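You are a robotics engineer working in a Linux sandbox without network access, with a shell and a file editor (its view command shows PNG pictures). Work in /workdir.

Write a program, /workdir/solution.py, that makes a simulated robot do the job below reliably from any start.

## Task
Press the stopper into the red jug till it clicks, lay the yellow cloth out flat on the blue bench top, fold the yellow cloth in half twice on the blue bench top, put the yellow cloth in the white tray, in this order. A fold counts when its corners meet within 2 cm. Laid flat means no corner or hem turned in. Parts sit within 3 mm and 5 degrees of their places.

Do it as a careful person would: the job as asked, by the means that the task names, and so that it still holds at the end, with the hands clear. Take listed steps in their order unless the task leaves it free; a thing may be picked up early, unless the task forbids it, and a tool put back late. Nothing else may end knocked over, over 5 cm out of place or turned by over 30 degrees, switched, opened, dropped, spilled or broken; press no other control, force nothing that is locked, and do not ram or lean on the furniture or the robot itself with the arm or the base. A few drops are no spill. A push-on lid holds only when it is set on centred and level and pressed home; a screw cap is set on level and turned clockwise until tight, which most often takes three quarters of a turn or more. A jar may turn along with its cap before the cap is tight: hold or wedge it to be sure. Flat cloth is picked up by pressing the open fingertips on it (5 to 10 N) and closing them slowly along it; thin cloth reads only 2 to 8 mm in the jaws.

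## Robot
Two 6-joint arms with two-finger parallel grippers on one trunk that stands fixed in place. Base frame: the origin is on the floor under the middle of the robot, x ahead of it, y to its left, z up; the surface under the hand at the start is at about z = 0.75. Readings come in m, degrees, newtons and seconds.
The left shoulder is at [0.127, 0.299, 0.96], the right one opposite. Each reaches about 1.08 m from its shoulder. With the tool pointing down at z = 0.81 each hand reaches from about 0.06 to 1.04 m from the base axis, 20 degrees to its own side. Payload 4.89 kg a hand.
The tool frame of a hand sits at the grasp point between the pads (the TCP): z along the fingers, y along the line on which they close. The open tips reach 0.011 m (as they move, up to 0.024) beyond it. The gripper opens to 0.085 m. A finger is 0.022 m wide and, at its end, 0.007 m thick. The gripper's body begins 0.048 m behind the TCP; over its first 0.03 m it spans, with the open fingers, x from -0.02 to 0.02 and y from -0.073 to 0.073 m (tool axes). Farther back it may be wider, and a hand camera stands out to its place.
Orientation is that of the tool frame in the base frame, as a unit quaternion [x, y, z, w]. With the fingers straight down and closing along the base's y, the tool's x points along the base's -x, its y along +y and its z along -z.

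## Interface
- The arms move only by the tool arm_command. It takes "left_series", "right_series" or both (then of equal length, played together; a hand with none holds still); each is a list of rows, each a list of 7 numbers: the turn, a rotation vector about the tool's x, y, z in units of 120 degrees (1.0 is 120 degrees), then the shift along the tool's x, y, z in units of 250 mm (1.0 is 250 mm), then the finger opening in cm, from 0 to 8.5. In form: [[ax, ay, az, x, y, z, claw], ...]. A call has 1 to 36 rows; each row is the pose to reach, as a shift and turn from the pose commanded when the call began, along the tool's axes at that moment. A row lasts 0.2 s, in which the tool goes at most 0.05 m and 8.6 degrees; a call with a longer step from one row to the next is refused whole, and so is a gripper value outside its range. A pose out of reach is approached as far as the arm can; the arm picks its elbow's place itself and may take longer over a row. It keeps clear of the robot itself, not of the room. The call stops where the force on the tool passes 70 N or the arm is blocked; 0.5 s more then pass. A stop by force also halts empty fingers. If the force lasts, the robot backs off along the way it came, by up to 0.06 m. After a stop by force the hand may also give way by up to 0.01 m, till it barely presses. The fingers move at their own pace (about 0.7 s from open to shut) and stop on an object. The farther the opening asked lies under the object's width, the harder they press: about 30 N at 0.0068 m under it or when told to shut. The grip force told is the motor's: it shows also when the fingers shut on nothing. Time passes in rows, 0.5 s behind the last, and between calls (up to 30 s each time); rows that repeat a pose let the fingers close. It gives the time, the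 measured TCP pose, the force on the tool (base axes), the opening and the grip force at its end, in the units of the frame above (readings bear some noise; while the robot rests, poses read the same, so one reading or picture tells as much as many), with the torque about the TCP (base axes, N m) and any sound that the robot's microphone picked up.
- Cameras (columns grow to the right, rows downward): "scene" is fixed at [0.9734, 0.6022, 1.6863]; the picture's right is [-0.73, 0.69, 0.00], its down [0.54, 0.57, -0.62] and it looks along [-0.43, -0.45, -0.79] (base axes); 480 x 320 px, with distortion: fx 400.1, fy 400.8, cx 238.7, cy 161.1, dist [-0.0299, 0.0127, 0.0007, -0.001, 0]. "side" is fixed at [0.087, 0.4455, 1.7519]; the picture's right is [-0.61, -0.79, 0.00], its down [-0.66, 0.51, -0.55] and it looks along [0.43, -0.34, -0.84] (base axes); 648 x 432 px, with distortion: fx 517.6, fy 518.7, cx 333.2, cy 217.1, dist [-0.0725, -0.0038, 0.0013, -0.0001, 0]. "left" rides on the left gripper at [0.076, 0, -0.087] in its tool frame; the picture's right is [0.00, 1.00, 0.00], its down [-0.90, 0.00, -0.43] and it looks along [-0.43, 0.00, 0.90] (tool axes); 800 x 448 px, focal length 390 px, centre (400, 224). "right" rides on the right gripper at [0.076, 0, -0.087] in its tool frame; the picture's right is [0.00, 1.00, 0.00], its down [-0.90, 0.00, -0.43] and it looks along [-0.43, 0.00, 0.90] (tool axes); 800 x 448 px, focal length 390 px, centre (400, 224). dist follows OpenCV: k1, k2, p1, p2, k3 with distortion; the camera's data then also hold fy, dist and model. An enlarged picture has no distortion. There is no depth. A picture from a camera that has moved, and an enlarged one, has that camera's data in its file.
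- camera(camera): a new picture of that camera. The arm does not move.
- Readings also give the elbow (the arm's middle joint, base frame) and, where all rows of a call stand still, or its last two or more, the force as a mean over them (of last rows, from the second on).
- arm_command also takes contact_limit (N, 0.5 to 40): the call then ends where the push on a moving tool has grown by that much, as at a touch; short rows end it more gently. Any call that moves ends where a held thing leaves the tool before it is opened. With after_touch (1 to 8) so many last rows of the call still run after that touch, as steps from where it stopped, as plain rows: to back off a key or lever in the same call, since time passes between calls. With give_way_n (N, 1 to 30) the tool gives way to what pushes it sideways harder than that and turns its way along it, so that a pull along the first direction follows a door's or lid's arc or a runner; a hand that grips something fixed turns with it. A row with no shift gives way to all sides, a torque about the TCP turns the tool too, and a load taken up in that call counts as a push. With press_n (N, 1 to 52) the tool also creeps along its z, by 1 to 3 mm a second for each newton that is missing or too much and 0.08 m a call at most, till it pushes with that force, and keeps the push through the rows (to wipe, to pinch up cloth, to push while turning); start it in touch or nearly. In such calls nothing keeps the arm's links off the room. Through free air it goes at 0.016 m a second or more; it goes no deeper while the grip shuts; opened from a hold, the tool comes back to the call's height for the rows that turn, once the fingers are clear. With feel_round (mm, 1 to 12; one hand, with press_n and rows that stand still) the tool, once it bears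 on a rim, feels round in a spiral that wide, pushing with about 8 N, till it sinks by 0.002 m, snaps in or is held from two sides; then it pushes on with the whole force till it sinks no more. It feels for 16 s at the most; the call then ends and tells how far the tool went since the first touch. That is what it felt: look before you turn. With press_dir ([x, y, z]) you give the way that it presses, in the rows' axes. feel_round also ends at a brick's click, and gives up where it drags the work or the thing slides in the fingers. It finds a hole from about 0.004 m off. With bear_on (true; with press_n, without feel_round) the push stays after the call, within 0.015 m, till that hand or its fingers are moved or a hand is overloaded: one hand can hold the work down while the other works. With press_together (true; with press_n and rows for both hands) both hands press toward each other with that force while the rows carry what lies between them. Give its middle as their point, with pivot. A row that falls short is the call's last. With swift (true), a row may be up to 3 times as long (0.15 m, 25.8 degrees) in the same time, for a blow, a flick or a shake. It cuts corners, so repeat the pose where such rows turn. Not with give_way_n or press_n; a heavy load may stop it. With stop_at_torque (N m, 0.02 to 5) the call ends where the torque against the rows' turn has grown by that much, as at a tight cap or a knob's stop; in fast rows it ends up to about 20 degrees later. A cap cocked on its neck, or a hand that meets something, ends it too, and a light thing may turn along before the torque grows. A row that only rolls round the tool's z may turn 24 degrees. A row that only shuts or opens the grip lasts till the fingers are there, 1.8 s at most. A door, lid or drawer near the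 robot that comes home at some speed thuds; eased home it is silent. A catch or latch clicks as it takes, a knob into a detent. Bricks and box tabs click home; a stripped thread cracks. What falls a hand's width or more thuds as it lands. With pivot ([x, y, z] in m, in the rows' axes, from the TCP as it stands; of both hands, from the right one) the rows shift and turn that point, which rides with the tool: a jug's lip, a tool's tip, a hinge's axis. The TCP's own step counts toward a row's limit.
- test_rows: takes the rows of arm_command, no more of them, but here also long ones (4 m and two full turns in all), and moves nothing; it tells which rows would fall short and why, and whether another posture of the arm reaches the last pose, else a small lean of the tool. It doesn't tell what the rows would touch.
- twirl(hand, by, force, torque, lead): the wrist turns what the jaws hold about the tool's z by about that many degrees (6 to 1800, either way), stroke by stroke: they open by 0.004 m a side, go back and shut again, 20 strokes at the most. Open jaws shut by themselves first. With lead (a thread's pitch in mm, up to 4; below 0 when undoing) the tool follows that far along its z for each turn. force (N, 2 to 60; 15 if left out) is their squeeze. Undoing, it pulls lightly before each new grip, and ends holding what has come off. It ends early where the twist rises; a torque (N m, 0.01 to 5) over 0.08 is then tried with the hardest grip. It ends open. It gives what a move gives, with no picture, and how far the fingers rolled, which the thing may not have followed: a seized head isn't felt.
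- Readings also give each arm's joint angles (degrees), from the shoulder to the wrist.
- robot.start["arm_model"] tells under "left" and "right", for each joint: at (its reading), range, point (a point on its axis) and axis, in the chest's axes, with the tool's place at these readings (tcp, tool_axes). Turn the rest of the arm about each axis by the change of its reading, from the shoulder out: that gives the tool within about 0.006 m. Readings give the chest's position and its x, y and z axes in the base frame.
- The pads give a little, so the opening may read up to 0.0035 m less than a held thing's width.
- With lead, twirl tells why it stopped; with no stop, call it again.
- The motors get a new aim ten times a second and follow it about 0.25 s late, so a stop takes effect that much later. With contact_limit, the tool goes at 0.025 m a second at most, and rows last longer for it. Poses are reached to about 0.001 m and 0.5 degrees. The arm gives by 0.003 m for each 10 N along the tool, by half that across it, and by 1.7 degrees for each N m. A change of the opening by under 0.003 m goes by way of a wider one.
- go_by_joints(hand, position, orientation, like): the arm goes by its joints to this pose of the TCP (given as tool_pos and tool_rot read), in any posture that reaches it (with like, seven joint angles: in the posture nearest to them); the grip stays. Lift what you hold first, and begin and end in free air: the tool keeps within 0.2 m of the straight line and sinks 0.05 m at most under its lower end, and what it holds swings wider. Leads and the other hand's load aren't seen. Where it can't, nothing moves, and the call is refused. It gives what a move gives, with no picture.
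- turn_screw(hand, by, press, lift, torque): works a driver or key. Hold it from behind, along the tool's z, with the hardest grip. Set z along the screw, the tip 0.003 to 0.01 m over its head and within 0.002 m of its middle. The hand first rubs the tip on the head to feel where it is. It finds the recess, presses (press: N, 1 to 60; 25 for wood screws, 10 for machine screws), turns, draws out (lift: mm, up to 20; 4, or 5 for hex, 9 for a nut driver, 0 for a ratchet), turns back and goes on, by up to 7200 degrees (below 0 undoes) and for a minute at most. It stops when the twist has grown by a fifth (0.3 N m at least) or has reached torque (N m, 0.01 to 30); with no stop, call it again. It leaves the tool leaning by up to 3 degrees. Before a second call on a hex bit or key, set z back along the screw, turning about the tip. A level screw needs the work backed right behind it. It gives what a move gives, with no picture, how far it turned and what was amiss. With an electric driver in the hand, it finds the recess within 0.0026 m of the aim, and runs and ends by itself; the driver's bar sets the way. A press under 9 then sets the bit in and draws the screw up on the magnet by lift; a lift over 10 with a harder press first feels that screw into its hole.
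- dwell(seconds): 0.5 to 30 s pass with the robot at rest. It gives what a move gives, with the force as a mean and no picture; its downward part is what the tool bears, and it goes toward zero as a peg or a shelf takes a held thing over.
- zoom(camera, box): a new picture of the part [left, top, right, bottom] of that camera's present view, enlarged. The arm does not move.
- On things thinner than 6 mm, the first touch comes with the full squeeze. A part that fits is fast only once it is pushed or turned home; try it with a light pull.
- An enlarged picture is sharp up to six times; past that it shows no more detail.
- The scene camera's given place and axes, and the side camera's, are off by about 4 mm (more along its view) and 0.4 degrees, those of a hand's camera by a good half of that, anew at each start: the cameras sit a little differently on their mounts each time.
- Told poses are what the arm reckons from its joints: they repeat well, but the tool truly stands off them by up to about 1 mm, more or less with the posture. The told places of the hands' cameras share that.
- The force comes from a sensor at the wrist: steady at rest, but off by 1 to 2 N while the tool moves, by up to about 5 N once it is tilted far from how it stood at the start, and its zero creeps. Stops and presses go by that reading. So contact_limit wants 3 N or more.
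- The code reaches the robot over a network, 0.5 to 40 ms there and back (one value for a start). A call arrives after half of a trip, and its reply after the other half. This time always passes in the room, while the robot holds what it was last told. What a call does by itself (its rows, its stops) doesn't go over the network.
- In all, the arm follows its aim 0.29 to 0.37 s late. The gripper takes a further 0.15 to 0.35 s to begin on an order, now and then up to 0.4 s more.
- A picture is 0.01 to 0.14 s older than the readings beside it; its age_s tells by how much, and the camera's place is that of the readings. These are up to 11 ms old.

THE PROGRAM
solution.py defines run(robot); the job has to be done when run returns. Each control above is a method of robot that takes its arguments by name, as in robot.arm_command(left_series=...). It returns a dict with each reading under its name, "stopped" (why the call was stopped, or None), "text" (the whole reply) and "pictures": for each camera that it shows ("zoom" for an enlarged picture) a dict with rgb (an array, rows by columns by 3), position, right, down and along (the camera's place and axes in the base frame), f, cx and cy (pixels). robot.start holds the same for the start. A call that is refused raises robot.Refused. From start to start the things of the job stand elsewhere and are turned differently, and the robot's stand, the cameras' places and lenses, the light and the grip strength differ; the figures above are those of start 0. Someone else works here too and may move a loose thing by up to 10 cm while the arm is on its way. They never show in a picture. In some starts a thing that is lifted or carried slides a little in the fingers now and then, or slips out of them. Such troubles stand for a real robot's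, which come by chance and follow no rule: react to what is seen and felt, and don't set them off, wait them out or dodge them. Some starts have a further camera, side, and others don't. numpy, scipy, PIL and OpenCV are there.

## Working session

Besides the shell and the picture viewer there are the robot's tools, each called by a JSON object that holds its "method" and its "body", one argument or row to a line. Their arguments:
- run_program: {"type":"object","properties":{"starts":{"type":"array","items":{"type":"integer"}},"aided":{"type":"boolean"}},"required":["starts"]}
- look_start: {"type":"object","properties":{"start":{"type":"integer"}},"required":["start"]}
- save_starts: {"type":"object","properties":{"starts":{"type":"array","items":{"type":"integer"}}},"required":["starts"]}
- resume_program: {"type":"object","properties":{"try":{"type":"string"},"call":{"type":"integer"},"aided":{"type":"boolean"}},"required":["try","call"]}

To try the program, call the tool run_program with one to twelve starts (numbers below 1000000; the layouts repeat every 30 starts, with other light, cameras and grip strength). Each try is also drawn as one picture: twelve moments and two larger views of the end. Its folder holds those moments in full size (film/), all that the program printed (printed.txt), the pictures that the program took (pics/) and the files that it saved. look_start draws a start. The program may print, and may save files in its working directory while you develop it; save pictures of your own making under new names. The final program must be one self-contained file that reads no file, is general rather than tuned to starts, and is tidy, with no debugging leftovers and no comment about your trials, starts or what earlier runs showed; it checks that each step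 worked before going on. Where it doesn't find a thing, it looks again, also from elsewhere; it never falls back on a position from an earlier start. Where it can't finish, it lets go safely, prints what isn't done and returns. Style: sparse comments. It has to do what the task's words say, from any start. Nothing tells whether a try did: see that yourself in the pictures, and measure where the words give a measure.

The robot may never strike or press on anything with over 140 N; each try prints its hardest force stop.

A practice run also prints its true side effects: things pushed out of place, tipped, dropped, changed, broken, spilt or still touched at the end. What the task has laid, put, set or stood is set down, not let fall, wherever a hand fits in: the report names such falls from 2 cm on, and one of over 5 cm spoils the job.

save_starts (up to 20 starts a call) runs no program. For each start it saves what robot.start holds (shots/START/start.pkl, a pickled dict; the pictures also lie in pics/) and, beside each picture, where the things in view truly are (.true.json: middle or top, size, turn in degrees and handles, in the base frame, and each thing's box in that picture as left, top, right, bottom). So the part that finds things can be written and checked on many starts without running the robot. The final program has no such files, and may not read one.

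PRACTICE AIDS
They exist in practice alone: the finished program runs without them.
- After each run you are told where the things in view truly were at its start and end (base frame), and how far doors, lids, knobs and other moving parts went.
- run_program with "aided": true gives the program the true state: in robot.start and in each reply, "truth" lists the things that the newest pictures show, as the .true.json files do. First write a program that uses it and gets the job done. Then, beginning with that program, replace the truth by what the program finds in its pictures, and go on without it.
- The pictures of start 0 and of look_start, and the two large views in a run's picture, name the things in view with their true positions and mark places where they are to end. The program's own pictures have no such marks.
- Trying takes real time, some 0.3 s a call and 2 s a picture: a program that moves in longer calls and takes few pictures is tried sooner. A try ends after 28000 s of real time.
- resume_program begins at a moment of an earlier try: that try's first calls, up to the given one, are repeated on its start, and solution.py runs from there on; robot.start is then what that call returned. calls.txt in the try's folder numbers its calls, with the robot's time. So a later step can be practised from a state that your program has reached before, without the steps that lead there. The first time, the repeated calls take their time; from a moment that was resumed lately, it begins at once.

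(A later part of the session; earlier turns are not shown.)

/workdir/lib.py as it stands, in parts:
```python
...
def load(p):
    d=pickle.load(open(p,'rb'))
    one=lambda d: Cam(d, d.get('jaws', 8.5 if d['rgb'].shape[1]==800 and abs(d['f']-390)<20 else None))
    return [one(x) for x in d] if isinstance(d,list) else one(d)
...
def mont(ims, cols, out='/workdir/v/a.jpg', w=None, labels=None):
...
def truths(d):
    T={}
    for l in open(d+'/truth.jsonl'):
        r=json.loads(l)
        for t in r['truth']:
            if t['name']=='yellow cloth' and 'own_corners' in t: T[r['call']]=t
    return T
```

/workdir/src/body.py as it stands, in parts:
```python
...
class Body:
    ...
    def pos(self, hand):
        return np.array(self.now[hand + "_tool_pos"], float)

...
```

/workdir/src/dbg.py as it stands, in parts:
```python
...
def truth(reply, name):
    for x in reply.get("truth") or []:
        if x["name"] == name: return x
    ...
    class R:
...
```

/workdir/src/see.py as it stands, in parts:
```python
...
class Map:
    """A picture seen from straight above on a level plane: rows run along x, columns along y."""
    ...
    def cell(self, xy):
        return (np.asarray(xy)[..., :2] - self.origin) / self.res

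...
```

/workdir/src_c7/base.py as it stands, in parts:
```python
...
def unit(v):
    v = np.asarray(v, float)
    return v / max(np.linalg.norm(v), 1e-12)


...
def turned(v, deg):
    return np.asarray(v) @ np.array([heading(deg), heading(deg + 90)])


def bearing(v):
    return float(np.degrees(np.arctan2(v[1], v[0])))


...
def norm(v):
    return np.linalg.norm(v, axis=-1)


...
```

```bash
cd /workdir && cat sum.sh; sh sum.sh 061 2>&1 | cut -c1-200 | head -120; ls; ls runs 2>/dev/null | tail -5
```

```text
cd /workdir; for d in runs/$1*; do echo "== $d"; grep -E '^\[[^]]*\] (REP|neat|REDO|UNSAFE|FAILED|STOW|STOPP|PARK|DONE|no fold|stopped|not there)' $d/log.txt | sed 's/np.float64//g; s/array//g; s/  */ /g; s/ [0-9]*s c/ c/' | cut -c1-170; grep -A30 Traceback $d/log.txt | tail -5 | cut -c1-300; done
== runs/061_start32
[37.5 c24] STOPPERED
    self.locate_jug()
    ~~~~~~~~~~~~~~~^^
  File "solution.py", line 717, in locate_jug
    raise Failed("the jug's mouth was not found")
<run_path>.Failed: the jug's mouth was not found
== runs/061_start36
[40.9 c24] STOPPERED
    self.locate_jug()
    ~~~~~~~~~~~~~~~^^
  File "solution.py", line 717, in locate_jug
    raise Failed("the jug's mouth was not found")
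<run_path>.Failed: the jug's mouth was not found
== runs/061_start39
[41.4 c24] STOPPERED
[55.4 c33] PARKED
[489.4 c225] REP hang [0.0021, 0.0021] (-4,+165,z-174) (-6,-165,z-176) (-8,-173,z-175) (-18,+156,z-173) w290 [-0.7 0.2 0.2]
[494.6 c228] REP down (+162,+166,z-37) (+163,-169,z-38) (+158,-175,z-38) (+158,+162,z-38) w293 [0.3 0.3 0.8]
[501.6 c232] neat? -180:331/3/2 -91:164/1/1 -0:338/5/9 92:166/1/6
[501.6 c232] REP seen spread 340 (+2,-170,z2) (+2,+164,z1) (-3,+170,z1) (-3,-166,z1)
[520.1 c239] neat? -108:332/2/0 -19:168/1/1 72:337/4/9 163:168/1/5
[520.1 c239] REP seen spread 339 (+3,-169,z2) (+2,+165,z1) (-4,+170,z1) (-1,-165,z1)
[543.9 c250] REP hang [0.0033, 0.0036] (-4,+76,z-156) (-2,+88,z-137) (+2,+79,z-160) (-3,+74,z-159) w135 [-0.2 -0.3 0.5]
[548.9 c253] REP down (+127,+85,z-38) (+127,+91,z-38) (+145,+81,z-37) (+142,+74,z-38) w134 [0.2 1. 0.6]
[555.9 c257] neat? -175:165/2/3 -90:166/2/2 1:172/5/8 92:177/1/11
[555.9 c257] REP seen spread 21 (-8,-3,z1) (-7,-9,z1) (+10,+2,z2) (+6,+8,z1)
[579.1 c270] neat? -90:170/4/6 -4:166/1/3 85:174/1/4 177:183/3/10
[579.1 c270] REP seen spread 21 (-8,-3,z1) (-7,-8,z1) (+9,+3,z2) (+5,+9,z1)
[582.2 c272] UNSAFE ('no clear way for the arm', ('gap', (0.00422852651829682), [(0.00422852651829682)], ((([ 0.5406, -0.1757, 0.7963]), ([0.3435, 0.2288, 0.1153]), 4.5),
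[583.3 c273] REDO
[1052.2 c466] REP hang [0.0021, 0.0021] (+10,+162,z-171) (-8,+153,z-164) (+8,-164,z-175) (+9,-161,z-174) w294 [-0.7 -0.1 0.7]
[1057.5 c469] REP down (+159,+163,z-38) (+130,+146,z-34) (+154,-163,z-38) (+160,-159,z-38) w292 [ 0. -0.4 1.2]
[1064.5 c473] neat? -180:333/7/9 -90:163/2/1 0:333/3/8 90:163/5/9
[1064.5 c473] REP seen spread 326 (+8,-166,z1) (-20,-150,z6) (+3,+160,z1) (+8,+156,z1)
[1082.7 c480] neat? -108:333/9/10 -19:167/3/1 72:332/1/10 161:163/4/5
[1082.7 c480] REP seen spread 326 (+9,-166,z1) (-18,-152,z6) (+2,+161,z1) (+6,+157,z1)
[1101.8 c491] REP hang [0.0132, 0.0027] (-14,+73,z-156) (-14,+47,z-155) (+3,+84,z-150) (+2,+88,z-134) w132 [ 0.1 0. -0.3]
[1106.8 c494] REP down (+124,+79,z-38) (+130,+46,z-38) (+137,+87,z-38) (+127,+89,z-38) w133 [-0.2 -0.1 1.2]
[1113.8 c498] neat? -175:163/3/6 -93:165/1/1 1:183/5/13 94:174/3/11
[1113.8 c498] REP seen spread 42 (-4,-4,z1) (-0,+29,z1) (+8,-12,z1) (-2,-13,z1)
[1137.0 c511] neat? -95:167/3/6 -11:169/2/1 83:181/4/11 174:176/3/6
[1137.0 c511] REP seen spread 43 (-2,-5,z1) (-4,+29,z1) (+10,-10,z1) (-4,-14,z1)
[1140.2 c513] UNSAFE ('no clear way for the arm', ('gap', (0.00018808303505632798), [(0.00018808303505632798)], ((([ 0.53 , -0.172 , 0.7789]), ([-4.8144, -0.2194, 0.2386]
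[1141.3 c514] REDO
[1141.3 c514] FAILED the cloth is not folded and in the tray
[1157.0 c523] DONE
== runs/061_start41
[41.1 c24] STOPPERED
[55.0 c33] PARKED
[249.0 c117] REP hang [0.0023, 0.002] (+10,-165,z-174) (+21,+163,z-174) (-4,+169,z-172) (+10,-162,z-176) w298 [0.3 0.7 0. ]
[254.2 c120] REP down (+163,-167,z-38) (+164,+165,z-36) (+159,+168,z-38) (+160,-165,z-38) w297 [1.5 1.3 3.2]
[260.8 c124] neat? -92:168/1/1 -1:340/5/4 91:167/1/9 179:332/5/1
[260.8 c124] REP seen spread 335 (+1,+167,z1) (+3,-164,z3) (-2,-168,z1) (-1,+165,z1)
[279.3 c131] neat? -162:169/1/1 -71:340/3/4 20:170/2/8 109:336/2/1
[279.3 c131] REP seen spread 335 (+5,+167,z1) (-0,-164,z3) (-6,-168,z1) (+2,+165,z1)
[303.4 c142] REP hang [0.0032, 0.0032] (-9,-78,z-158) (+22,-89,z-135) (-6,-76,z-159) (-11,-73,z-161) w134 [0.4 0.7 0.2]
[308.5 c145] REP down (+132,-84,z-38) (+124,-94,z-36) (+141,-82,z-37) (+140,-77,z-38) w134 [1.5 0.8 2.5]
[315.1 c149] neat? -92:170/3/1 0:179/4/11 92:170/1/14 180:167/3/3
[315.1 c149] REP seen spread 23 (-3,-1,z1) (-11,+9,z3) (+7,-2,z2) (+5,-8,z1)
[338.2 c162] neat? -91:170/4/5 -1:173/3/1 90:180/5/12 -178:171/1/15
[338.2 c162] REP seen spread 23 (-3,+0,z1) (-10,+9,z3) (+7,-2,z2) (+6,-7,z1)
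[341.2 c164] UNSAFE ('no clear way for the arm', ('gap', (0.005235342710180961), [(0.005235342710180961)], ((([ 0.5913, -0.1756, 0.7963]), ([-0.8014, 0.2268, -0.3454]), 4
[342.4 c165] REDO
[712.0 c319] REDO
[712.0 c319] FAILED the cloth is not folded and in the tray
[757.6 c344] DONE
== runs/061_start42
[38.5 c24] STOPPERED
[51.1 c33] PARKED
[377.4 c169] REP hang [0.0019, 0.0022] (+5,-165,z-172) (+11,+160,z-172) (+10,+168,z-170) (+3,-159,z-174) w289 [-0.1 0.2 0.6]
[382.4 c172] REP down (+135,-150,z-22) (+159,+162,z-38) (+158,+169,z-36) (+156,-162,z-27) w288 [-2.1 0.5 -1.3]
[388.9 c176] neat? -180:327/8/1 -93:162/5/3 -0:345/5/12 94:165/4/13
[388.9 c176] REP seen spread 331 (-17,+155,z17) (+6,-157,z1) (+6,-164,z1) (+4,+167,z12)
[407.0 c183] neat? -108:327/4/1 -22:166/2/2 72:345/6/13 165:169/2/12
[407.0 c183] REP seen spread 330 (-16,+155,z17) (+7,-157,z1) (+5,-164,z1) (+4,+166,z10)
[428.6 c194] REP hang [0.0041, 0.0037] (+16,+80,z-147) (-9,+74,z-158) (-11,+80,z-156) (+3,+87,z-135) w131 [-0.1 -0.2 -0.1]
[433.4 c197] REP down (+137,+84,z-31) (+135,+79,z-38) (+129,+86,z-39) (+126,+90,z-36) w130 [-1.5 0.5 -1.6]
[439.7 c201] neat? -92:164/2/3 -1:172/3/7 91:163/2/10 178:162/1/3
[439.7 c201] REP seen spread 14 (+5,+1,z8) (+3,+6,z2) (-3,-1,z1) (-6,-5,z4)
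[461.4 c214] neat? -179:164/3/11 -92:166/1/4 -1:170/1/2 90:171/3/5
[461.4 c214] REP seen spread 15 (+6,+1,z9) (+3,+6,z2) (-3,-1,z1) (-5,-6,z4)
[464.5 c216] UNSAFE ('no clear way for the arm', ('gap', (0.005215415228881994), [(0.005215415228881994)], ((([ 0.6388, -0.1129, 0.7789]), ([-1.8337, 0.1201, 0.3419]), 4.
[465.6 c217] REDO
[719.8 c336] REDO
[719.8 c336] FAILED the cloth is not folded and in the tray
[735.1 c345] DONE
== runs/061_start43
[40.1 c24] STOPPERED
[54.1 c33] PARKED
[193.8 c95] REP hang [0.002, 0.0024] (-5,+170,z-176) (+2,+158,z-174) (+5,-163,z-176) (-9,-157,z-176) w293 [-0.9 -0.5 -0.1]
[199.1 c98] REP down (+161,+174,z-38) (+164,+162,z-38) (+161,-168,z-38) (+161,-161,z-38) w292 [-0.3 -0.1 1.3]
[206.1 c102] neat? -91:170/1/2 1:341/6/10 92:164/1/7 180:333/5/1
[206.1 c102] REP seen spread 341 (-1,-172,z1) (+2,-160,z1) (-0,+169,z1) (-0,+163,z1)
[224.8 c109] neat? -163:168/1/2 -71:342/5/8 19:168/1/7 109:337/4/2
[224.8 c109] REP seen spread 341 (-1,-172,z1) (+2,-161,z1) (-0,+169,z1) (-1,+164,z1)
[248.9 c120] REP hang [0.0031, 0.0037] (-2,-83,z-161) (+0,-88,z-134) (-18,-61,z-172) (-12,-61,z-168) w133 [-0.5 -0.4 0.1]
[253.9 c123] REP down (+145,-89,z-38) (+126,-91,z-38) (+138,-75,z-38) (+144,-70,z-38) w132 [-0.4 -0.2 1.4]
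[260.6 c127] neat? -91:172/2/7 -1:186/3/5 95:166/1/13 177:168/3/5
[260.6 c127] REP seen spread 27 (+7,+7,z1) (-12,+10,z1) (-1,-6,z1) (+5,-11,z1)
[283.7 c140] neat? -173:167/1/13 -89:173/2/8 3:171/4/5 93:184/9/4
[283.7 c140] REP seen spread 27 (+8,+7,z1) (-11,+11,z1) (-1,-6,z1) (+5,-11,z1)
[286.9 c142] UNSAFE ('no clear way for the arm', ('gap', (0.005172619472650512), [(0.005172619472650512)], ((([ 0.6458, -0.1608, 0.7789]), ([0.8008, 0.3406, 0.4607]), 4.5
[288.1 c143] REDO
[614.3 c282] REP hang [0.0024, 0.0024] (+19,+164,z-160) (-8,-155,z-175) (-9,-164,z-170) (-10,+157,z-165) w292 [-0.2 -0.2 -0.1]
[619.6 c285] REP down (+151,+166,z-17) (+163,-161,z-39) (+155,-167,z-39) (+153,+164,z-37) w291 [-0.7 -0.3 1.2]
[626.6 c289] neat? 180:333/5/7 -91:166/2/2 -0:340/2/9 92:167/1/7
[626.6 c289] REP seen spread 333 (-5,-165,z22) (+8,+162,z1) (+1,+167,z1) (-4,-163,z2)
[645.2 c296] neat? -107:336/3/9 -18:166/1/2 72:335/2/8 162:170/3/11
[645.2 c296] REP seen spread 329 (-5,-163,z23) (+8,+160,z1) (+1,+165,z1) (-4,-162,z3)
[668.8 c307] REP hang [0.0031, 0.0027] (-33,+55,z-163) (-3,+86,z-136) (+3,+73,z-156) (-9,+53,z-172) w131 [-0.5 -0.2 0.2]
[673.8 c310] REP down (+137,+71,z-38) (+127,+90,z-38) (+137,+81,z-38) (+144,+60,z-33) w132 [-0.6 -0.2 1.7]
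[680.6 c314] neat? 178:160/3/3 -97:173/9/6 2:192/4/23 94:160/4/13
[680.6 c314] REP seen spread 34 (+0,+4,z1) (-9,-15,z1) (+1,-6,z1) (+7,+15,z6)
[680.6 c314] REDO
[680.6 c314] FAILED the cloth is not folded and in the tray
[697.4 c323] DONE
__pycache__
a.txt
b.txt
cn.py
ds.py
fake.py
fl.py
lib.py
mk.sh
pics
rep.sh
runs
rv.py
rv2.py
shots
show.sh
site0.py
solution.py
src
src_c3
src_c4
src_c5
src_c7
start0
sum.sh
t1.py
t10.py
t11.py
t12.py
t13.py
t14.py
t15.py
t16.py
t17.py
t18.py
t19.py
t2.py
t20.py
t21.py
t22.py
t23.py
t24.py
t3.py
t4.py
t5.py
t6.py
t7.py
t8.py
t9.py
v
vw.py
z.py
z2.py
zm.py
061_start41
061_start42
061_start43
062_start9
063_start9
```

```bash
cd /workdir && python3 - <<'E'
import json
L=[json.loads(l) for l in open('runs/061_start41/truth.jsonl')]
for r in L:
    if r['call'] in (149,):
        for t in r['truth']:
            if 'cloth' in t['name']: print(json.dumps(t))
E
ls runs/061_start41 | head -20; ls runs | wc -l; cat rep.sh; cat src/e4.py src/e5.py; cat lib.py
```

```text
{"name": "yellow cloth", "centre": [0.566, 0.034, 0.754], "corners": [[0.65, -0.043, 0.752], [0.637, 0.125, 0.751], [0.483, 0.116, 0.766], [0.481, -0.044, 0.767]], "top_z": 0.775, "own_corners": [[0.64, -0.044, 0.751], [0.632, -0.054, 0.753], [0.65, -0.043, 0.752], [0.648, -0.037, 0.751]], "lies_open": 0.27}
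calls.txt
film
film.png
hover041left.pkl
hover052left.pkl
hover053right.pkl
hover111left.pkl
hover112right.pkl
hover133left.pkl
hover134right.pkl
hover164right.pkl
hover170left.pkl
hover181left.pkl
hover182right.pkl
hover196left.pkl
hover197right.pkl
hover210left.pkl
hover223left.pkl
hover224right.pkl
hover310left.pkl
149
cd /workdir; for d in runs/$1*; do grep -hE '^\[[^]]*\] REP' $d/log.txt | sed "s/^\[[^]]*\] REP/${d#runs/}/"; grep -A14 Traceback $d/log.txt | tail -3 | cut -c1-200; done

V.update(shift=0.008, shift_r=0.004, lead=0.06, finish=0.105, jaws=8.5, way=1, lean=35, x=0.6)
@guarded
def run(robot):
    b = setup(robot, 9, (0.396, 0.518))
    b.cloth = np.array([0.6, 0.035])
    shape = Outline([Cam(p, 8.5) for p in _pickle.load(open("/workdir/runs/036_start9/view028.pkl", "rb"))], b.cloth, 0.3, b.bench)
    sides = shape.sides(); k = min((0, 1), key=lambda k: -sides[k].length)
    grips, line = b.across(shape, sides[k].middle, sides[k + 2].middle)
    grips["left"]["xy"] += heading(line + 90) * V.get("shift", 0) - heading(line) * V.get("more", 0)
    grips["right"]["xy"] += heading(line + 90) * V.get("shift_r", 0)
    b.double(grips, line, V.get("jaws", 8.5), 0.158)
    shape = b.see_cloth(); report(b, f"fold2")
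    V.update(finish=0.14)
    b.refold(shape); shape = b.see_cloth(); report(b, "refold")

V.update(shift=0.002, jaws=4.2, first=2.2, second=7.0, inset=0.016, press=9)
@guarded
def run(robot):
    b = setup(robot, 9, (0.396, 0.518))
    b.cloth = np.array([0.6, 0.035])
    shape = Outline([Cam(p, 8.5) for p in _pickle.load(open("/workdir/runs/036_start9/view028.pkl", "rb"))], b.cloth, 0.3, b.bench)
    sides = shape.sides(); k = min((0, 1), key=lambda k: -sides[k].length)
    grips, line = b.across(shape, sides[k].middle, sides[k + 2].middle, V["inset"])
    xy = grips["left"]["xy"] + heading(line + 90) * V["shift"]
    u = heading(line); J = V["jaws"]
    eye = at(xy + 0.115 * u, 0.815)
    a = angles(Rotation.from_euler("z", line - 90, degrees=True) * down(-90, 0, -42))
    b.log(xy, line, eye, a)
    b.go({"left": (at(xy + 0.3 * u, 1.0), a, 8.5)})
    b.travel({"right": (at(xy, TOUCH_Z + 0.07), line, J)})
    b.go(*b.lower({"right": dict(xy=xy)}, J))
    b.play(b.plan([{"left": (eye + 0.05 * UP, a)}, {"left": (eye, a), "rest": 1}]))
    def pic(name, z=0.77, r=0.062):
        cam = b.look("left") if name in ("a", "up2") else pic.cam; pic.cam = cam
        c, v = cam.project(at(xy + 0.016 * u, z)); w = 390 * r / norm(at(xy, z) - cam.pos)
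        save(f"zoom{b.ncall:03d}{name}", b.zoom("left", [c - w, max(v - w * .6, 0), c + w, v + w * .6]))
        C = corners(b); b.log("REP", name, [round(1000 * float(norm((c - at(xy, .751))[:2] @ turned(u, 90) * np.ones(1)))) for c in C], b.gap("right"), b.now["right_gripper_force"])
    def press(): b.play(b.plan([{"rows": 4, "right": ()}]), press_n=V["press"])
    def close(claw): b.play(b.plan([{"rows": 2, "ease": True, "right": (None, None, claw)}]), press_n=V["press"]); pic(f"{claw:.1f}")
    press(); pic("a"); close(V["first"])
    b.play(b.plan([{"right": (b.pos("right") + 0.012 * UP,)}, {"right": (None, None, V["second"])}, {"right": (at(xy, touch_z(V["second"]) + 0.007),), "step": 0.012}]))
    press(); pic("again")
    for claw in np.linspace(V["second"], 0, 5)[1:]: close(claw)
    b.play(b.plan([{"right": (b.pos("right") + 0.04 * UP,), "step": 0.015}])); pic("up", 0.785)
    b.play(b.plan([{"left": (eye + at(0.1 * u, 0.05),)}, {"right": (b.pos("right") + 0.08 * UP,), "step": 0.025, "rest": 1}]))
    pic("up2", 0.8, 0.12)
    b.play(b.plan([{"right": (b.pos("right") + 0.16 * UP,), "step": 0.025, "rest": 3}]))
    b.look("scene"); b.log("REP hang", (norm(corners(b) - b.pos("right")) * 1000).round())
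import pickle, cv2, numpy as np, glob, json, os, sys
exec(open('/workdir/src/base.py').read()); exec(open('/workdir/src/arm.py').read())
exec(open("/workdir/src/see.py").read()); exec(open("/workdir/src/shape.py").read())
def load(p):
    d=pickle.load(open(p,'rb'))
    one=lambda d: Cam(d, d.get('jaws', 8.5 if d['rgb'].shape[1]==800 and abs(d['f']-390)<20 else None))
    return [one(x) for x in d] if isinstance(d,list) else one(d)
np.set_printoptions(precision=3,suppress=True,linewidth=200)
def start(s): return pickle.load(open(f'/workdir/shots/{s}/start.pkl','rb'))
def things(s):
    T={}
    for f in glob.glob(f'/workdir/shots/{s}/pics/*.true.json'):
        for t in json.load(open(f))['things']: T[t['name']]=t
    return T
def tri(cs,ps):
    A=np.zeros((3,3));b=np.zeros(3)
    for c,p in zip(cs,ps):
        r=c.rays(np.array(p,float)); M=np.eye(3)-np.outer(r,r); A+=M;b+=M@c.pos
    return np.linalg.solve(A,b)
def mont(ims, cols, out='/workdir/v/a.jpg', w=None, labels=None):
    ims=[i if i.ndim==3 else np.dstack([i]*3) for i in ims]
    if w: ims=[cv2.resize(i,(w,int(i.shape[0]*w/i.shape[1])),interpolation=cv2.INTER_AREA if i.shape[1]>w else cv2.INTER_CUBIC) for i in ims]
    H=max(i.shape[0] for i in ims); W=max(i.shape[1] for i in ims)
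    rows=(len(ims)+cols-1)//cols
    M=np.zeros((rows*H,cols*W,3),np.uint8)
    for k,i in enumerate(ims):
        i=np.ascontiguousarray(i).copy()
        if labels: cv2.putText(i,str(labels[k]),(4,16),0,0.5,(255,255,255),1,cv2.LINE_AA)
        M[k//cols*H:k//cols*H+i.shape[0],k%cols*W:k%cols*W+i.shape[1]]=i
    cv2.imwrite(out,M[:,:,::-1],[cv2.IMWRITE_JPEG_QUALITY,90])
def truths(d):
    T={}
    for l in open(d+'/truth.jsonl'):
        r=json.loads(l)
        for t in r['truth']:
            if t['name']=='yellow cloth' and 'own_corners' in t: T[r['call']]=t
    return T
```

```bash
cd /workdir && for d in runs/03[3-9]* runs/04* runs/05* runs/060*; do n=$(grep -c 'REP' $d/log.txt 2>/dev/null); [ "$n" -gt 0 ] 2>/dev/null && { echo "== $d"; grep 'REP' $d/log.txt | sed 's/np.float64//g; s/array//g; s/  */ /g; s/^\[[^]]*\] REP//' | grep -v 'spread [23][0-9][0-9]' | cut -c1-110 | tail -3; }; done | head -130
```

```text
== runs/033_start9
 0.02 0.9 (+60,-166,z-149) (+52,-159,z-149) (+46,+171,z-149) (+53,+164,z-149) w299 [ 0.5 0.1 -1.3]
 -0.05 0.84 (+121,-168,z-89) (+114,-160,z-89) (+115,+169,z-89) (+121,+163,z-86) w299 [ 0.6 -0.2 -1. ]
 -0.12 0.79 (+150,-167,z-38) (+144,-160,z-39) (+140,+172,z-39) (+146,+166,z-36) w298 [ 0.4 0. -0.8]
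== runs/035_start9
 brush (+40,+65,z-129) (+37,+60,z-129) (+33,+63,z-129) (-1,+70,z-128) w136 [ 0.5 -0.9 -1.3]
 refold spread 19 (+3,+1,z5) (+4,+4,z5) (+5,+1,z2) (-13,-5,z1)
 tray spread 28 (-9,-12,z7) (+9,-0,z13) (+12,+1,z5) (-14,+12,z5)
== runs/036_start9
 brush (+53,+83,z-137) (+47,+77,z-135) (+50,+68,z-137) (+27,+79,z-137) w135 [ 0.1 0.2 -1.2]
 fold2 spread 22 (+0,-5,z3) (-3,-1,z2) (+11,+9,z1) (-8,-2,z1)
 tray spread 26 (-8,-8,z7) (-6,-3,z7) (+13,-5,z5) (+1,+16,z5)
== runs/037_start9
 hang [0.0028, 0.0032] (+20,+77,z-156) (+17,+67,z-153) (-7,+59,z-176) (-23,+67,z-156) w147 [ 0.2 -0.4 -1.1]
 brush (+58,+79,z-137) (+51,+74,z-136) (+52,+66,z-137) (+26,+74,z-137) w145 [-0.1 0. -1.1]
 fold2 {'inset': 0.005, 'shift': 0.0, 'jaws': 8.5} spread 25 (+0,-5,z3) (-3,-2,z2) (+12,+10,z1) (-10,-2,z1)
== runs/038_start9
 hang [0.0036, 0.0032] (+17,+82,z-155) (+15,+70,z-155) (-4,+74,z-158) (-23,+84,z-137) w134 [ 0.1 0.1 -1.2]
 brush (+48,+86,z-136) (+47,+77,z-137) (+43,+75,z-137) (+6,+85,z-137) w135 [ 0.1 -0.1 -1.5]
 fold2 {'inset': 0.016, 'shift': 0.008, 'jaws': 8.5} spread 28 (+8,-4,z2) (+7,+4,z1) (+5,+6,z1) (-20,-6,z1)
== runs/039_start9
 hang [0.0032, 0.0032] (+1,+83,z-156) (+7,+58,z-170) (-14,+73,z-176) (-28,+82,z-154) w137 [ 0.5 -0.7 -1. ]
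 brush (+53,+87,z-137) (+65,+56,z-137) (+49,+73,z-135) (+19,+83,z-137) w136 [ 0.9 -0.4 -1.4]
 fold2 {'inset': 0.016, 'shift': 0.0, 'jaws': 6.2} spread 33 (-8,-10,z2) (+11,+14,z7) (+9,+3,z1) (-13,-8,z1)
== runs/040_start9
 s4 0:159,157,173,161/86 6.4:149,146,161,150/65 4.2:141,137,152,140/43 2.1:132,127,140,127/20 1.0:131,128,138,
 p18 0:159,156,166,150/88 6.4:122,118,132,114/84 4.2:122,118,132,114/84 2.1:122,118,132,114/84 1.0:122,118,132
 p4 0:151,146,164,147/85 6.4:141,138,153,135/63 4.2:131,127,142,125/41 2.1:121,117,133,115/21 1.0:117,113,130,
== runs/041_start9
 brush (+49,+86,z-135) (+47,+79,z-135) (+49,+72,z-136) (+26,+83,z-136) w136 [ 0.3 0.3 -1.4]
 down (+142,+84,z-38) (+140,+79,z-38) (+142,+72,z-39) (+121,+84,z-39) w135 [-0.3 -0.8 -1.4]
 fold2 {'lead': 0.12, 'finish': 0.09, 'lean': 35, 'dip': 0.02} spread 24 (+5,-4,z3) (+4,+1,z2) (+6,+8,z1) (-15
== runs/042_start9
 -1 45 z0.148:42,83^ 43,73^ 55,66 29,74 | z0.135:58,86 57,77^ 78,70 55,77 | z0.12:77,86^ 75,78^ 97,71 74,77
 1 0 z0.148:16,85 20,78 30,71 54,78^ | z0.135:35,84 43,76 48,72 66,79 | z0.12:49,85 56,76 60,73 77,79
 1 -20 z0.148:31,85 36,77 37,71 62,77^ | z0.135:47,86 56,78 57,72 73,78 | z0.12:61,86 68,78 70,72 86,79
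== runs/043_start9
 brush (+37,+84,z-133) (+34,+77,z-131) (+62,+74,z-137) (+28,+89,z-137) w135 [ 0.3 -0.3 -1.6]
 down (+124,+85,z-34) (+120,+79,z-35) (+151,+77,z-38) (+121,+90,z-38) w135 [-0.7 -0.4 -1.2]
 fold2 spread 33 (-5,-3,z5) (-9,+3,z4) (+22,+6,z1) (-8,-8,z1)
== runs/044_start9
 brush (+28,+82,z-136) (+36,+64,z-136) (+52,+61,z-137) (+28,+71,z-137) w134 [ 0.6 0. -1.6]
 down (+126,+82,z-39) (+129,+63,z-36) (+145,+60,z-39) (+122,+70,z-39) w135 [-0.7 -0.6 -1.4]
 fold2 spread 24 (-6,-5,z6) (-2,+8,z6) (+15,+3,z3) (-7,-7,z1)
== runs/045_start9
 brush (+54,+85,z-137) (+48,+81,z-136) (+53,+73,z-137) (+24,+82,z-137) w135 [ 0.1 -0.1 -1.6]
 down (+145,+83,z-37) (+142,+79,z-38) (+145,+71,z-38) (+119,+82,z-38) w135 [-0.4 -0.3 -1.4]
 fold2 spread 28 (+6,-4,z2) (+5,-1,z2) (+8,+7,z1) (-18,-4,z1)
== runs/046_start9
 brush (+58,+75,z-136) (+87,+17,z-136) (+32,-36,z-136) (+6,+88,z-136) w139 [ 0.7 0. -1.4]
 down (+145,+75,z-36) (+171,+19,z-38) (+119,-36,z-39) (+101,+90,z-39) w139 [-0.6 -0.6 -1.3]
 fold2 spread 128 (+11,-38,z5) (+37,+19,z2) (-16,+74,z1) (-33,-53,z1)
== runs/047_start9
 brush (+65,+79,z-137) (+60,+75,z-137) (+64,+30,z-123) (+36,+76,z-137) w136 [ 0.3 0.4 -1.4]
 down (+145,+80,z-38) (+141,+76,z-38) (+135,+32,z-23) (+124,+77,z-38) w135 [-0.1 -0.8 -1.3]
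 fold2 spread 51 (+9,-14,z1) (+5,-10,z1) (-1,+34,z16) (-12,-11,z1)
== runs/048_start9
 0.0 [127, 125, 131, 119] [-0.024 -0.024 -0.024 -0.02 ] 0.0028 0.7752
 up0.015 [124, 122, 134, 122] [-0.034 -0.034 -0.034 -0.029] 0.0028 0.7853
 up0.025 [110, 109, 130, 114] [-0.06 -0.06 -0.06 -0.057] 0.0028 0.8109
== runs/049_start9
 1.8 [128, 128, 124, 116] [-0.024 -0.024 -0.024 -0.019] 0.0168 0.7752
 0.0 [117, 119, 119, 112] [-0.024 -0.024 -0.024 -0.019] 0.0024 0.7752
 up [107, 110, 118, 107] [-0.059 -0.059 -0.059 -0.055] 0.0024 0.8102
== runs/050_start9
 brush (+51,+83,z-137) (+49,+76,z-137) (+48,+73,z-137) (+24,+80,z-137) w135 [ 0.6 -0.2 -1.3]
 down (+143,+82,z-36) (+140,+77,z-37) (+140,+73,z-38) (+118,+81,z-38) w136 [-0.3 -0.4 -1.5]
 fold2 spread 24 (+7,-4,z3) (+4,+1,z2) (+5,+5,z1) (-17,-3,z1)
== runs/051_start9
 up [113, 118, 122, 109] 0.0028 37.0
 up2 [11, 21, 35, 20] 0.0028 36.9
 hang [149. 161. 165. 152.]
== runs/052_start9
 brush (+52,+73,z-136) (+53,+68,z-137) (+45,+81,z-137) (+11,+89,z-137) w135 [ 0.5 -0.4 -1.4]
 down (+134,+77,z-34) (+142,+74,z-33) (+141,+84,z-37) (+115,+93,z-38) w135 [-0.3 -0.5 -1.3]
 fold2 spread 33 (+2,+5,z5) (+9,+8,z5) (+8,-2,z3) (-18,-11,z1)
== runs/053_start9
 brush (+61,+76,z-137) (+72,+46,z-137) (+45,+81,z-137) (+11,+86,z-137) w135 [ 0.5 -0.2 -1.4]
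 down (+145,+78,z-37) (+162,+57,z-34) (+146,+79,z-38) (+121,+86,z-38) w137 [-0.3 -1.1 -1.3]
 fold2 spread 49 (+1,-3,z2) (+18,+17,z5) (+3,-4,z1) (-22,-11,z1)
== runs/054_start9
 brush (-27,+85,z-137) (-41,+74,z-137) (-45,+85,z-137) (-39,+91,z-129) w136 [ 0.4 -0.4 -1.4]
 down (-117,+87,z-38) (-131,+78,z-38) (-135,+89,z-38) (-124,+93,z-31) w135 [ 1.4 -0.2 -0.7]
 fold2 spread 18 (-9,+1,z1) (+4,-9,z1) (+8,+2,z1) (-2,+6,z9)
== runs/055_start9
 brush (-4,+71,z-125) (-55,+76,z-130) (-65,+60,z-130) (-54,+69,z-123) w133 [ 0.4 -0.5 -1.4]
 down (-146,+78,z-38) (-138,+81,z-38) (-145,+61,z-37) (-128,+71,z-31) w132 [ 1.8 1. -1.7]
 refold spread 22 (+6,+5,z1) (-2,+8,z1) (+6,-12,z2) (-12,-2,z9)
== runs/056_start9
 hang [[-13.0, 25.0, -223.0], [2.0, -2.0, -226.0], [-3.0, -27.0, -229.0], [-47.0, -3.0, -205.0]]
 brush [[-21.0, 39.0, -199.0], [19.0, 19.0, -199.0], [-24.0, -37.0, -199.0], [-53.0, -18.0, -199.0]]
 laid spread 108 (-6,+39,z1) (-45,+21,z1) (+25,-62,z1) (+27,+2,z1)
== runs/057_start9
 pinched g0.0015 spread 17 (-4,+2,z1) (+3,-7,z1) (+6,-0,z1) (-6,+5,z8)
 up g0.0015 spread 15 (-5,+2,z1) (+3,-7,z1) (+6,+0,z1) (-6,+4,z5)
 dragged g0.0015 spread 15 (-4,+2,z1) (+4,-7,z1) (+6,+1,z1) (-6,+5,z5)
== runs/058_start9
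 tow spread 37 (-1,+7,z5) (+10,-4,z5) (+14,-5,z5) (-23,+2,z11)
 tow spread 37 (-1,+7,z5) (+10,-4,z5) (+14,-5,z5) (-22,+2,z11)
 stowed spread 38 (-1,+7,z5) (+9,-4,z5) (+14,-5,z5) (-23,+2,z11)
== runs/059_start9
 spun spread 17 (-4,+2,z1) (+3,-7,z1) (+6,-0,z1) (-6,+5,z9)
== runs/060_start9
 tow spread 16 (-4,+3,z5) (+3,-5,z5) (+6,-1,z5) (-6,+2,z15)
 tow spread 17 (-3,+3,z5) (+3,-5,z5) (+7,-0,z5) (-6,+3,z15)
 stowed spread 17 (-4,+3,z5) (+3,-5,z5) (+6,-0,z5) (-6,+3,z16)
```

```bash
cd /workdir && cat > f2.py <<'E'
import sys,re
from lib import *
import glob
for d in sorted(glob.glob('runs/'+sys.argv[1]+'*')):
    T=truths(d); lines=open(d+'/log.txt').read().split('\n')
    calls={}
    for l in lines:
        m=re.match(r'\s+c(\d+) t',l)
        if m:
            P=re.findall(r'([lr]):\d+ p\[([^\]]*)\]',l); calls[int(m[1])]=({h:np.array(p.split(),float) for h,p in P},l)
    ev=[(int(m[1]),m[2]) for l in lines if (m:=re.match(r'\[\S+ \S+ c(\d+)\] (.*)',l))]
    for i,(c,t) in enumerate(ev):
        if t.startswith('fold ') and 'jaws=8.5' in t:
            nxt=ev[i+1:]
            try:
                cp=next(c for c,t in nxt if t.startswith('pinched')); ch=next(c for c,t in nxt if t.startswith('REP hang')); cs=next(c for c,t in nxt if t.startswith('REP seen'))
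            except StopIteration: continue
            C0=np.array(T[max(k for k in T if k<=c)]['own_corners'])[:,:2]
            P=calls[cp][0]; L,R=P['l'][:2],P['r'][:2]; u=unit(L-R); f=turned(u,-90)
            hemleft=(C0.mean(0)-(L+R)/2)@u>0
            H,S=(L,R) if hemleft else (R,L); out=unit(H-S)
            a=(C0-H)@f*1000; lat=(C0-H)@out*1000
            Ch=np.array(T[ch]['own_corners']); Ph=calls[max(k for k in calls if k<=ch)][0]; Hh=Ph['l' if hemleft else 'r']
            Cs=np.array(T[max(k for k in T if k<=cs)]['own_corners']); D=(Cs-Cs.mean(0))*1000
            pairs=[(0,1),(2,3)] if a[0]*a[1]<0 and a[2]*a[3]<0 and abs(a[0]-a[1])>200 and not (norm(C0[0]-C0[1])<.1) else [(0,3),(1,2)]
            print(d[5:],c,'hem','L' if hemleft else 'R','line',round(bearing(u)))
            for p in pairs:
                p=sorted(p,key=lambda k:a[k])
                print('   ',p,'strip',a[p].round(),'mid',(a[p].mean()).round(1),'lat',lat[p].round(),'hang',(1000*(Hh[2]-Ch[p,2])).round(),'dist',(1000*norm(Hh-Ch[p])).round(),'final along',D[p,0].round(),'out',(D[p,1]*(1 if hemleft else -1)).round(),'z',(Cs[p,2]*1000-750).round())
E
python3 f2.py 061
```

```text
061_start39 239 hem L line 70
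    [0, 1] strip [-176.  158.] mid -9.1 lat [ 4. 14.] hang [156. 137.] dist [156. 138.] final along [-8. -7.] out [3. 9.] z [1. 1.]
    [3, 2] strip [-172.  163.] mid -4.8 lat [0. 8.] hang [159. 160.] dist [159. 160.] final along [ 6. 10.] out [-8. -2.] z [1. 2.]
061_start39 480 hem L line 70
    [0, 3] strip [-169.  153.] mid -8.0 lat [ 4. 13.] hang [157. 135.] dist [158. 137.] final along [-4. -2.] out [ 4. 13.] z [1. 1.]
    [1, 2] strip [-154.  157.] mid 1.4 lat [-22.   9.] hang [156. 151.] dist [158. 152.] final along [-0.  8.] out [-29.  12.] z [1. 1.]
061_start41 131 hem R line 111
    [0, 1] strip [-176.  155.] mid -10.8 lat [ 5. 18.] hang [157. 134.] dist [158. 138.] final along [ -3. -11.] out [-1.  9.] z [1. 3.]
    [3, 2] strip [-174.  159.] mid -7.6 lat [ 3. 12.] hang [160. 158.] dist [161. 159.] final along [5. 7.] out [-8. -2.] z [1. 2.]
061_start42 183 hem L line 70
    [1, 0] strip [-169.  143.] mid -13.4 lat [ -0. -11.] hang [158. 147.] dist [159. 149.] final along [3. 5.] out [-6. -1.] z [2. 8.]
    [2, 3] strip [-176.  153.] mid -11.7 lat [-2. 10.] hang [156. 135.] dist [157. 137.] final along [-3. -6.] out [1. 5.] z [1. 4.]
061_start43 109 hem R line 110
    [3, 0] strip [-172.  163.] mid -4.5 lat [ 2. 16.] hang [168. 161.] dist [168. 162.] final along [5. 7.] out [-11.   7.] z [1. 1.]
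    [2, 1] strip [-177.  152.] mid -12.9 lat [ 2. 18.] hang [172. 134.] dist [173. 136.] final along [ -1. -12.] out [-6. 10.] z [1. 1.]
061_start43 296 hem L line 70
    [0, 1] strip [-172.  150.] mid -11.0 lat [-3. 22.] hang [163. 136.] dist [167. 137.] final along [ 0. -9.] out [-4. 15.] z [1. 1.]
    [3, 2] strip [-171.  156.] mid -7.7 lat [-2. 15.] hang [172. 156.] dist [173. 156.] final along [7. 1.] out [-15.   6.] z [6. 1.]
```

```bash
cd /workdir && cat vw.py; ls runs/061_start41/hover13* runs/061_start39/hover24* runs/061_start43/hover11*; python3 - <<'E'
from lib import *
ims=[load(p).rgb for p in ['runs/061_start41/hover133left.pkl','runs/061_start41/hover134right.pkl']+sorted(glob.glob('runs/061_start39/hover24*'))]
mont(ims,2)
E
```

```text
from lib import *
B=np.array([[0,-1],[1.3,1.]]); ims=[];L=[]
half=float(os.environ.get('HALF',0.22)); cols=int(os.environ.get('COLS',5)); w=int(os.environ.get('W',300))
for a in sys.argv[1:]:
    r,ns=a.split(':')
    for n in ns.split(','):
        c=load(f'runs/{r}/view{int(n):03d}.pkl'); sh=Outline(c,(0.65,0),(0.4,0.65),B,0.004)
        ims.append(Map(c,sh.middle,half,2*half/w,0.752).rgb.clip(0,255).astype(np.uint8)); L.append(r[9:]+':'+n)
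mont(ims,cols,labels=L)
runs/061_start39/hover241left.pkl
runs/061_start39/hover242right.pkl
runs/061_start41/hover133left.pkl
runs/061_start41/hover134right.pkl
runs/061_start43/hover111left.pkl
runs/061_start43/hover112right.pkl
```

View /workdir/v/a.jpg

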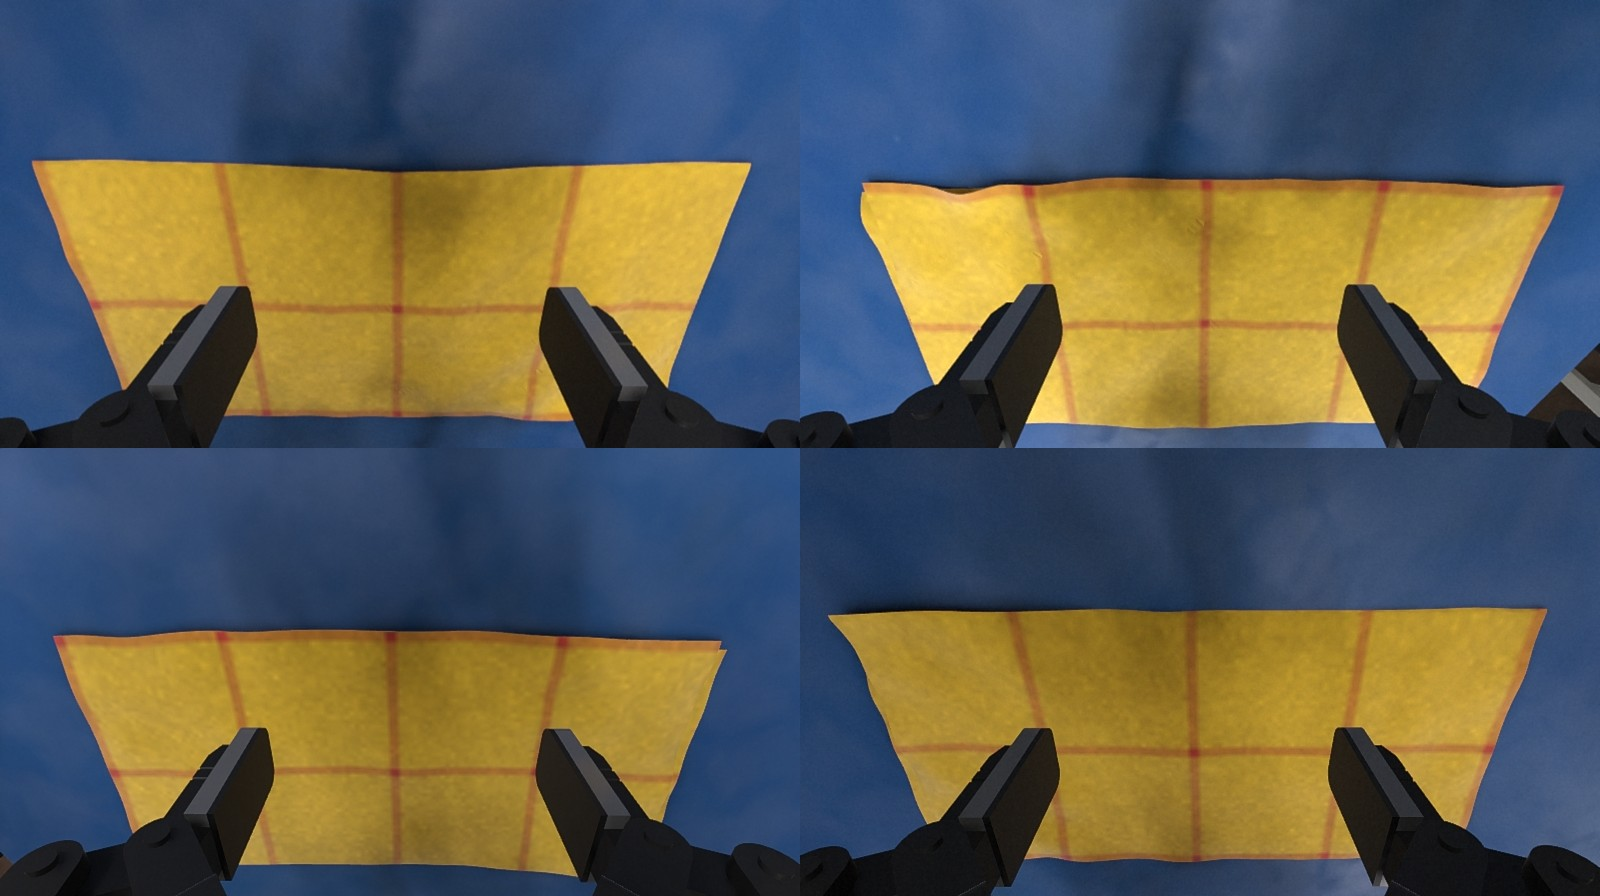

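```bash
cd /workdir && cat > t25.py <<'E'
import re
from lib import *
def fingers(cam):
    rgb=cv2.blur(cam.rgb[300:400].astype(np.float32),(3,3))
    dark=np.clip(1-((rgb.max(-1)-rgb.min(-1))-8)/25,0,1)
    us=np.arange(-20,20.1,.5)+cam.K[0,2]-.5; r=np.arange(30,300.)
    sc=[ -np.abs(ndimage.map_coordinates(dark,np.meshgrid(np.arange(100),u+r,indexing='ij'),order=1)-ndimage.map_coordinates(dark,np.meshgrid(np.arange(100),u-r,indexing='ij'),order=1)).mean() for u in us]
    return us[np.argmax(sc)]+.5-cam.K[0,2], max(sc)
for d in sorted(glob.glob('runs/061*')):
    T=truths(d); lines=open(d+'/log.txt').read().split('\n')
    ev=[(int(m[1]),m[2]) for l in lines if (m:=re.match(r'\[\S+ \S+ c(\d+)\] (.*)',l))]
    for c,t in ev:
        if not t.startswith('fold '): continue
        for h,k in (('left',2),('right',3)):
            f=glob.glob(f'{d}/hover{c+k:03d}{h}.pkl')
            if not f: continue
            cam=load(f[0]); C=np.array(T[c+k]['own_corners'])[:,:2]
            ax=unit(cam.R[0,:2]); inw=unit(cam.R[2,:2]); tcp=cam.pos[:2]+0.076*inw
            off,q=fingers(cam)
            m=Map(cam,tcp,0.2,0.001,0.753); o=(m.rgb[...,0]-m.rgb[...,1])/(m.rgb[...,0]+8)
            s=np.arange(-0.02,0.0201,0.0005)
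            prof=np.median([ndimage.map_coordinates(o,m.cell(tcp+s[:,None]*ax+dd*inw).T,order=1) for dd in np.arange(0,0.03,0.002)],0)
            p=np.clip(prof-np.median(prof)-0.3*(prof.max()-np.median(prof)),0,None); cen=(p*s).sum()/p.sum()
            a=(C-tcp)@ax; la=(C-tcp)@inw
            mids=[round(1000*(a[i]+a[j])/2,1) for i,j in ((0,1),(1,2),(2,3),(3,0)) if abs(a[i]-a[j])>.25 and abs(la[i])<.05]
            print(d[9:],c,h,'jaws',cam.jaws,'fing %.1f (%.3f)'%(off,q),'stripe %.1f w%.1f h%.2f'%(cen*1000,(prof>(prof.max()+np.median(prof))/2).sum()/2,prof.max()-np.median(prof)),'corr %.1f'%(cen*1000-off*.115/390*1000),'true mids',*mids,'c0 at %.0f'%(a[0]*1000))
E
python3 t25.py
```

```text
start39 215 left jaws 4.0 fing 6.0 (-0.020) stripe -3.2 w5.0 h0.15 corr -5.0 true mids -1.6 c0 at 164
start39 215 right jaws 4.0 fing -7.5 (-0.022) stripe -0.5 w5.5 h0.14 corr 1.7 true mids -3.8 c0 at -161
start39 239 left jaws 8.5 fing 5.0 (-0.034) stripe -3.8 w5.5 h0.14 corr -5.3 true mids -8.0 -3.8 c0 at -175
start39 239 right jaws 8.5 fing -7.0 (-0.025) stripe -4.1 w5.5 h0.14 corr -2.1 true mids c0 at 169
start39 456 left jaws 4.0 fing 6.0 (-0.018) stripe 6.6 w5.5 h0.14 corr 4.9 true mids 6.5 c0 at 168
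start39 456 right jaws 4.0 fing -8.0 (-0.024) stripe -1.0 w5.5 h0.14 corr 1.4 true mids -1.8 c0 at -164
start39 480 left jaws 8.5 fing 5.5 (-0.022) stripe -4.7 w5.0 h0.14 corr -6.3 true mids -0.4 -9.3 c0 at -171
start39 480 right jaws 8.5 fing -7.0 (-0.034) stripe -2.8 w5.0 h0.13 corr -0.7 true mids c0 at 166
start41 109 left jaws 4.0 fing -2.0 (-0.018) stripe -1.6 w5.5 h0.15 corr -1.0 true mids 2.7 c0 at 168
start41 109 right jaws 4.0 fing 0.5 (-0.037) stripe -2.0 w5.5 h0.15 corr -2.1 true mids -2.2 c0 at -168
start41 131 left jaws 8.5 fing -2.5 (-0.021) stripe -1.1 w5.5 h0.13 corr -0.4 true mids c0 at -171
start41 131 right jaws 8.5 fing 0.0 (-0.020) stripe 3.2 w6.0 h0.14 corr 3.2 true mids 9.6 6.5 c0 at 175
start41 308 left jaws 4.0 fing -2.0 (-0.016) stripe -5.3 w6.0 h0.14 corr -4.7 true mids -2.1 c0 at 161
start41 308 right jaws 4.0 fing 0.5 (-0.040) stripe -1.1 w5.5 h0.15 corr -1.2 true mids -5.2 c0 at -162
start42 161 left jaws 4.0 fing -0.5 (-0.011) stripe 1.5 w5.5 h0.14 corr 1.7 true mids -3.3 c0 at -160
start42 161 right jaws 4.0 fing 1.0 (-0.014) stripe -3.6 w5.0 h0.14 corr -3.9 true mids -5.0 c0 at 156
start42 183 left jaws 8.5 fing -0.5 (-0.032) stripe -14.5 w5.5 h0.14 corr -14.4 true mids -14.3 -12.3 c0 at 141
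start42 183 right jaws 8.5 fing 1.0 (-0.017) stripe 1.7 w5.0 h0.13 corr 1.4 true mids c0 at -150
start42 325 left jaws 4.0 fing -0.5 (-0.010) stripe 2.5 w5.5 h0.13 corr 2.6 true mids 5.0 c0 at 156
start42 325 right jaws 4.0 fing 1.0 (-0.016) stripe -4.1 w5.0 h0.14 corr -4.4 true mids -0.2 c0 at -157
start43 87 left jaws 4.0 fing -1.5 (-0.096) stripe 8.3 w5.5 h0.15 corr 8.8 true mids 7.1 c0 at -159
start43 87 right jaws 4.0 fing 2.0 (-0.028) stripe -6.4 w5.5 h0.14 corr -7.0 true mids -2.2 c0 at 162
start43 109 left jaws 8.5 fing -2.0 (-0.022) stripe -8.2 w5.5 h0.14 corr -7.6 true mids c0 at 168
start43 109 right jaws 8.5 fing 2.0 (-0.017) stripe 14.3 w5.5 h0.15 corr 13.7 true mids 10.8 2.4 c0 at -165
start43 274 left jaws 4.0 fing -2.0 (-0.016) stripe -4.8 w6.0 h0.15 corr -4.3 true mids -4.6 c0 at 150
start43 274 right jaws 4.0 fing 2.0 (-0.020) stripe 3.1 w5.5 h0.15 corr 2.5 true mids -3.6 c0 at -150
start43 296 left jaws 8.5 fing -2.0 (-0.017) stripe -13.3 w6.0 h0.15 corr -12.7 true mids -9.6 -6.4 c0 at -171
start43 296 right jaws 8.5 fing 2.0 (-0.020) stripe 1.6 w5.5 h0.14 corr 1.0 true mids c0 at 167
```

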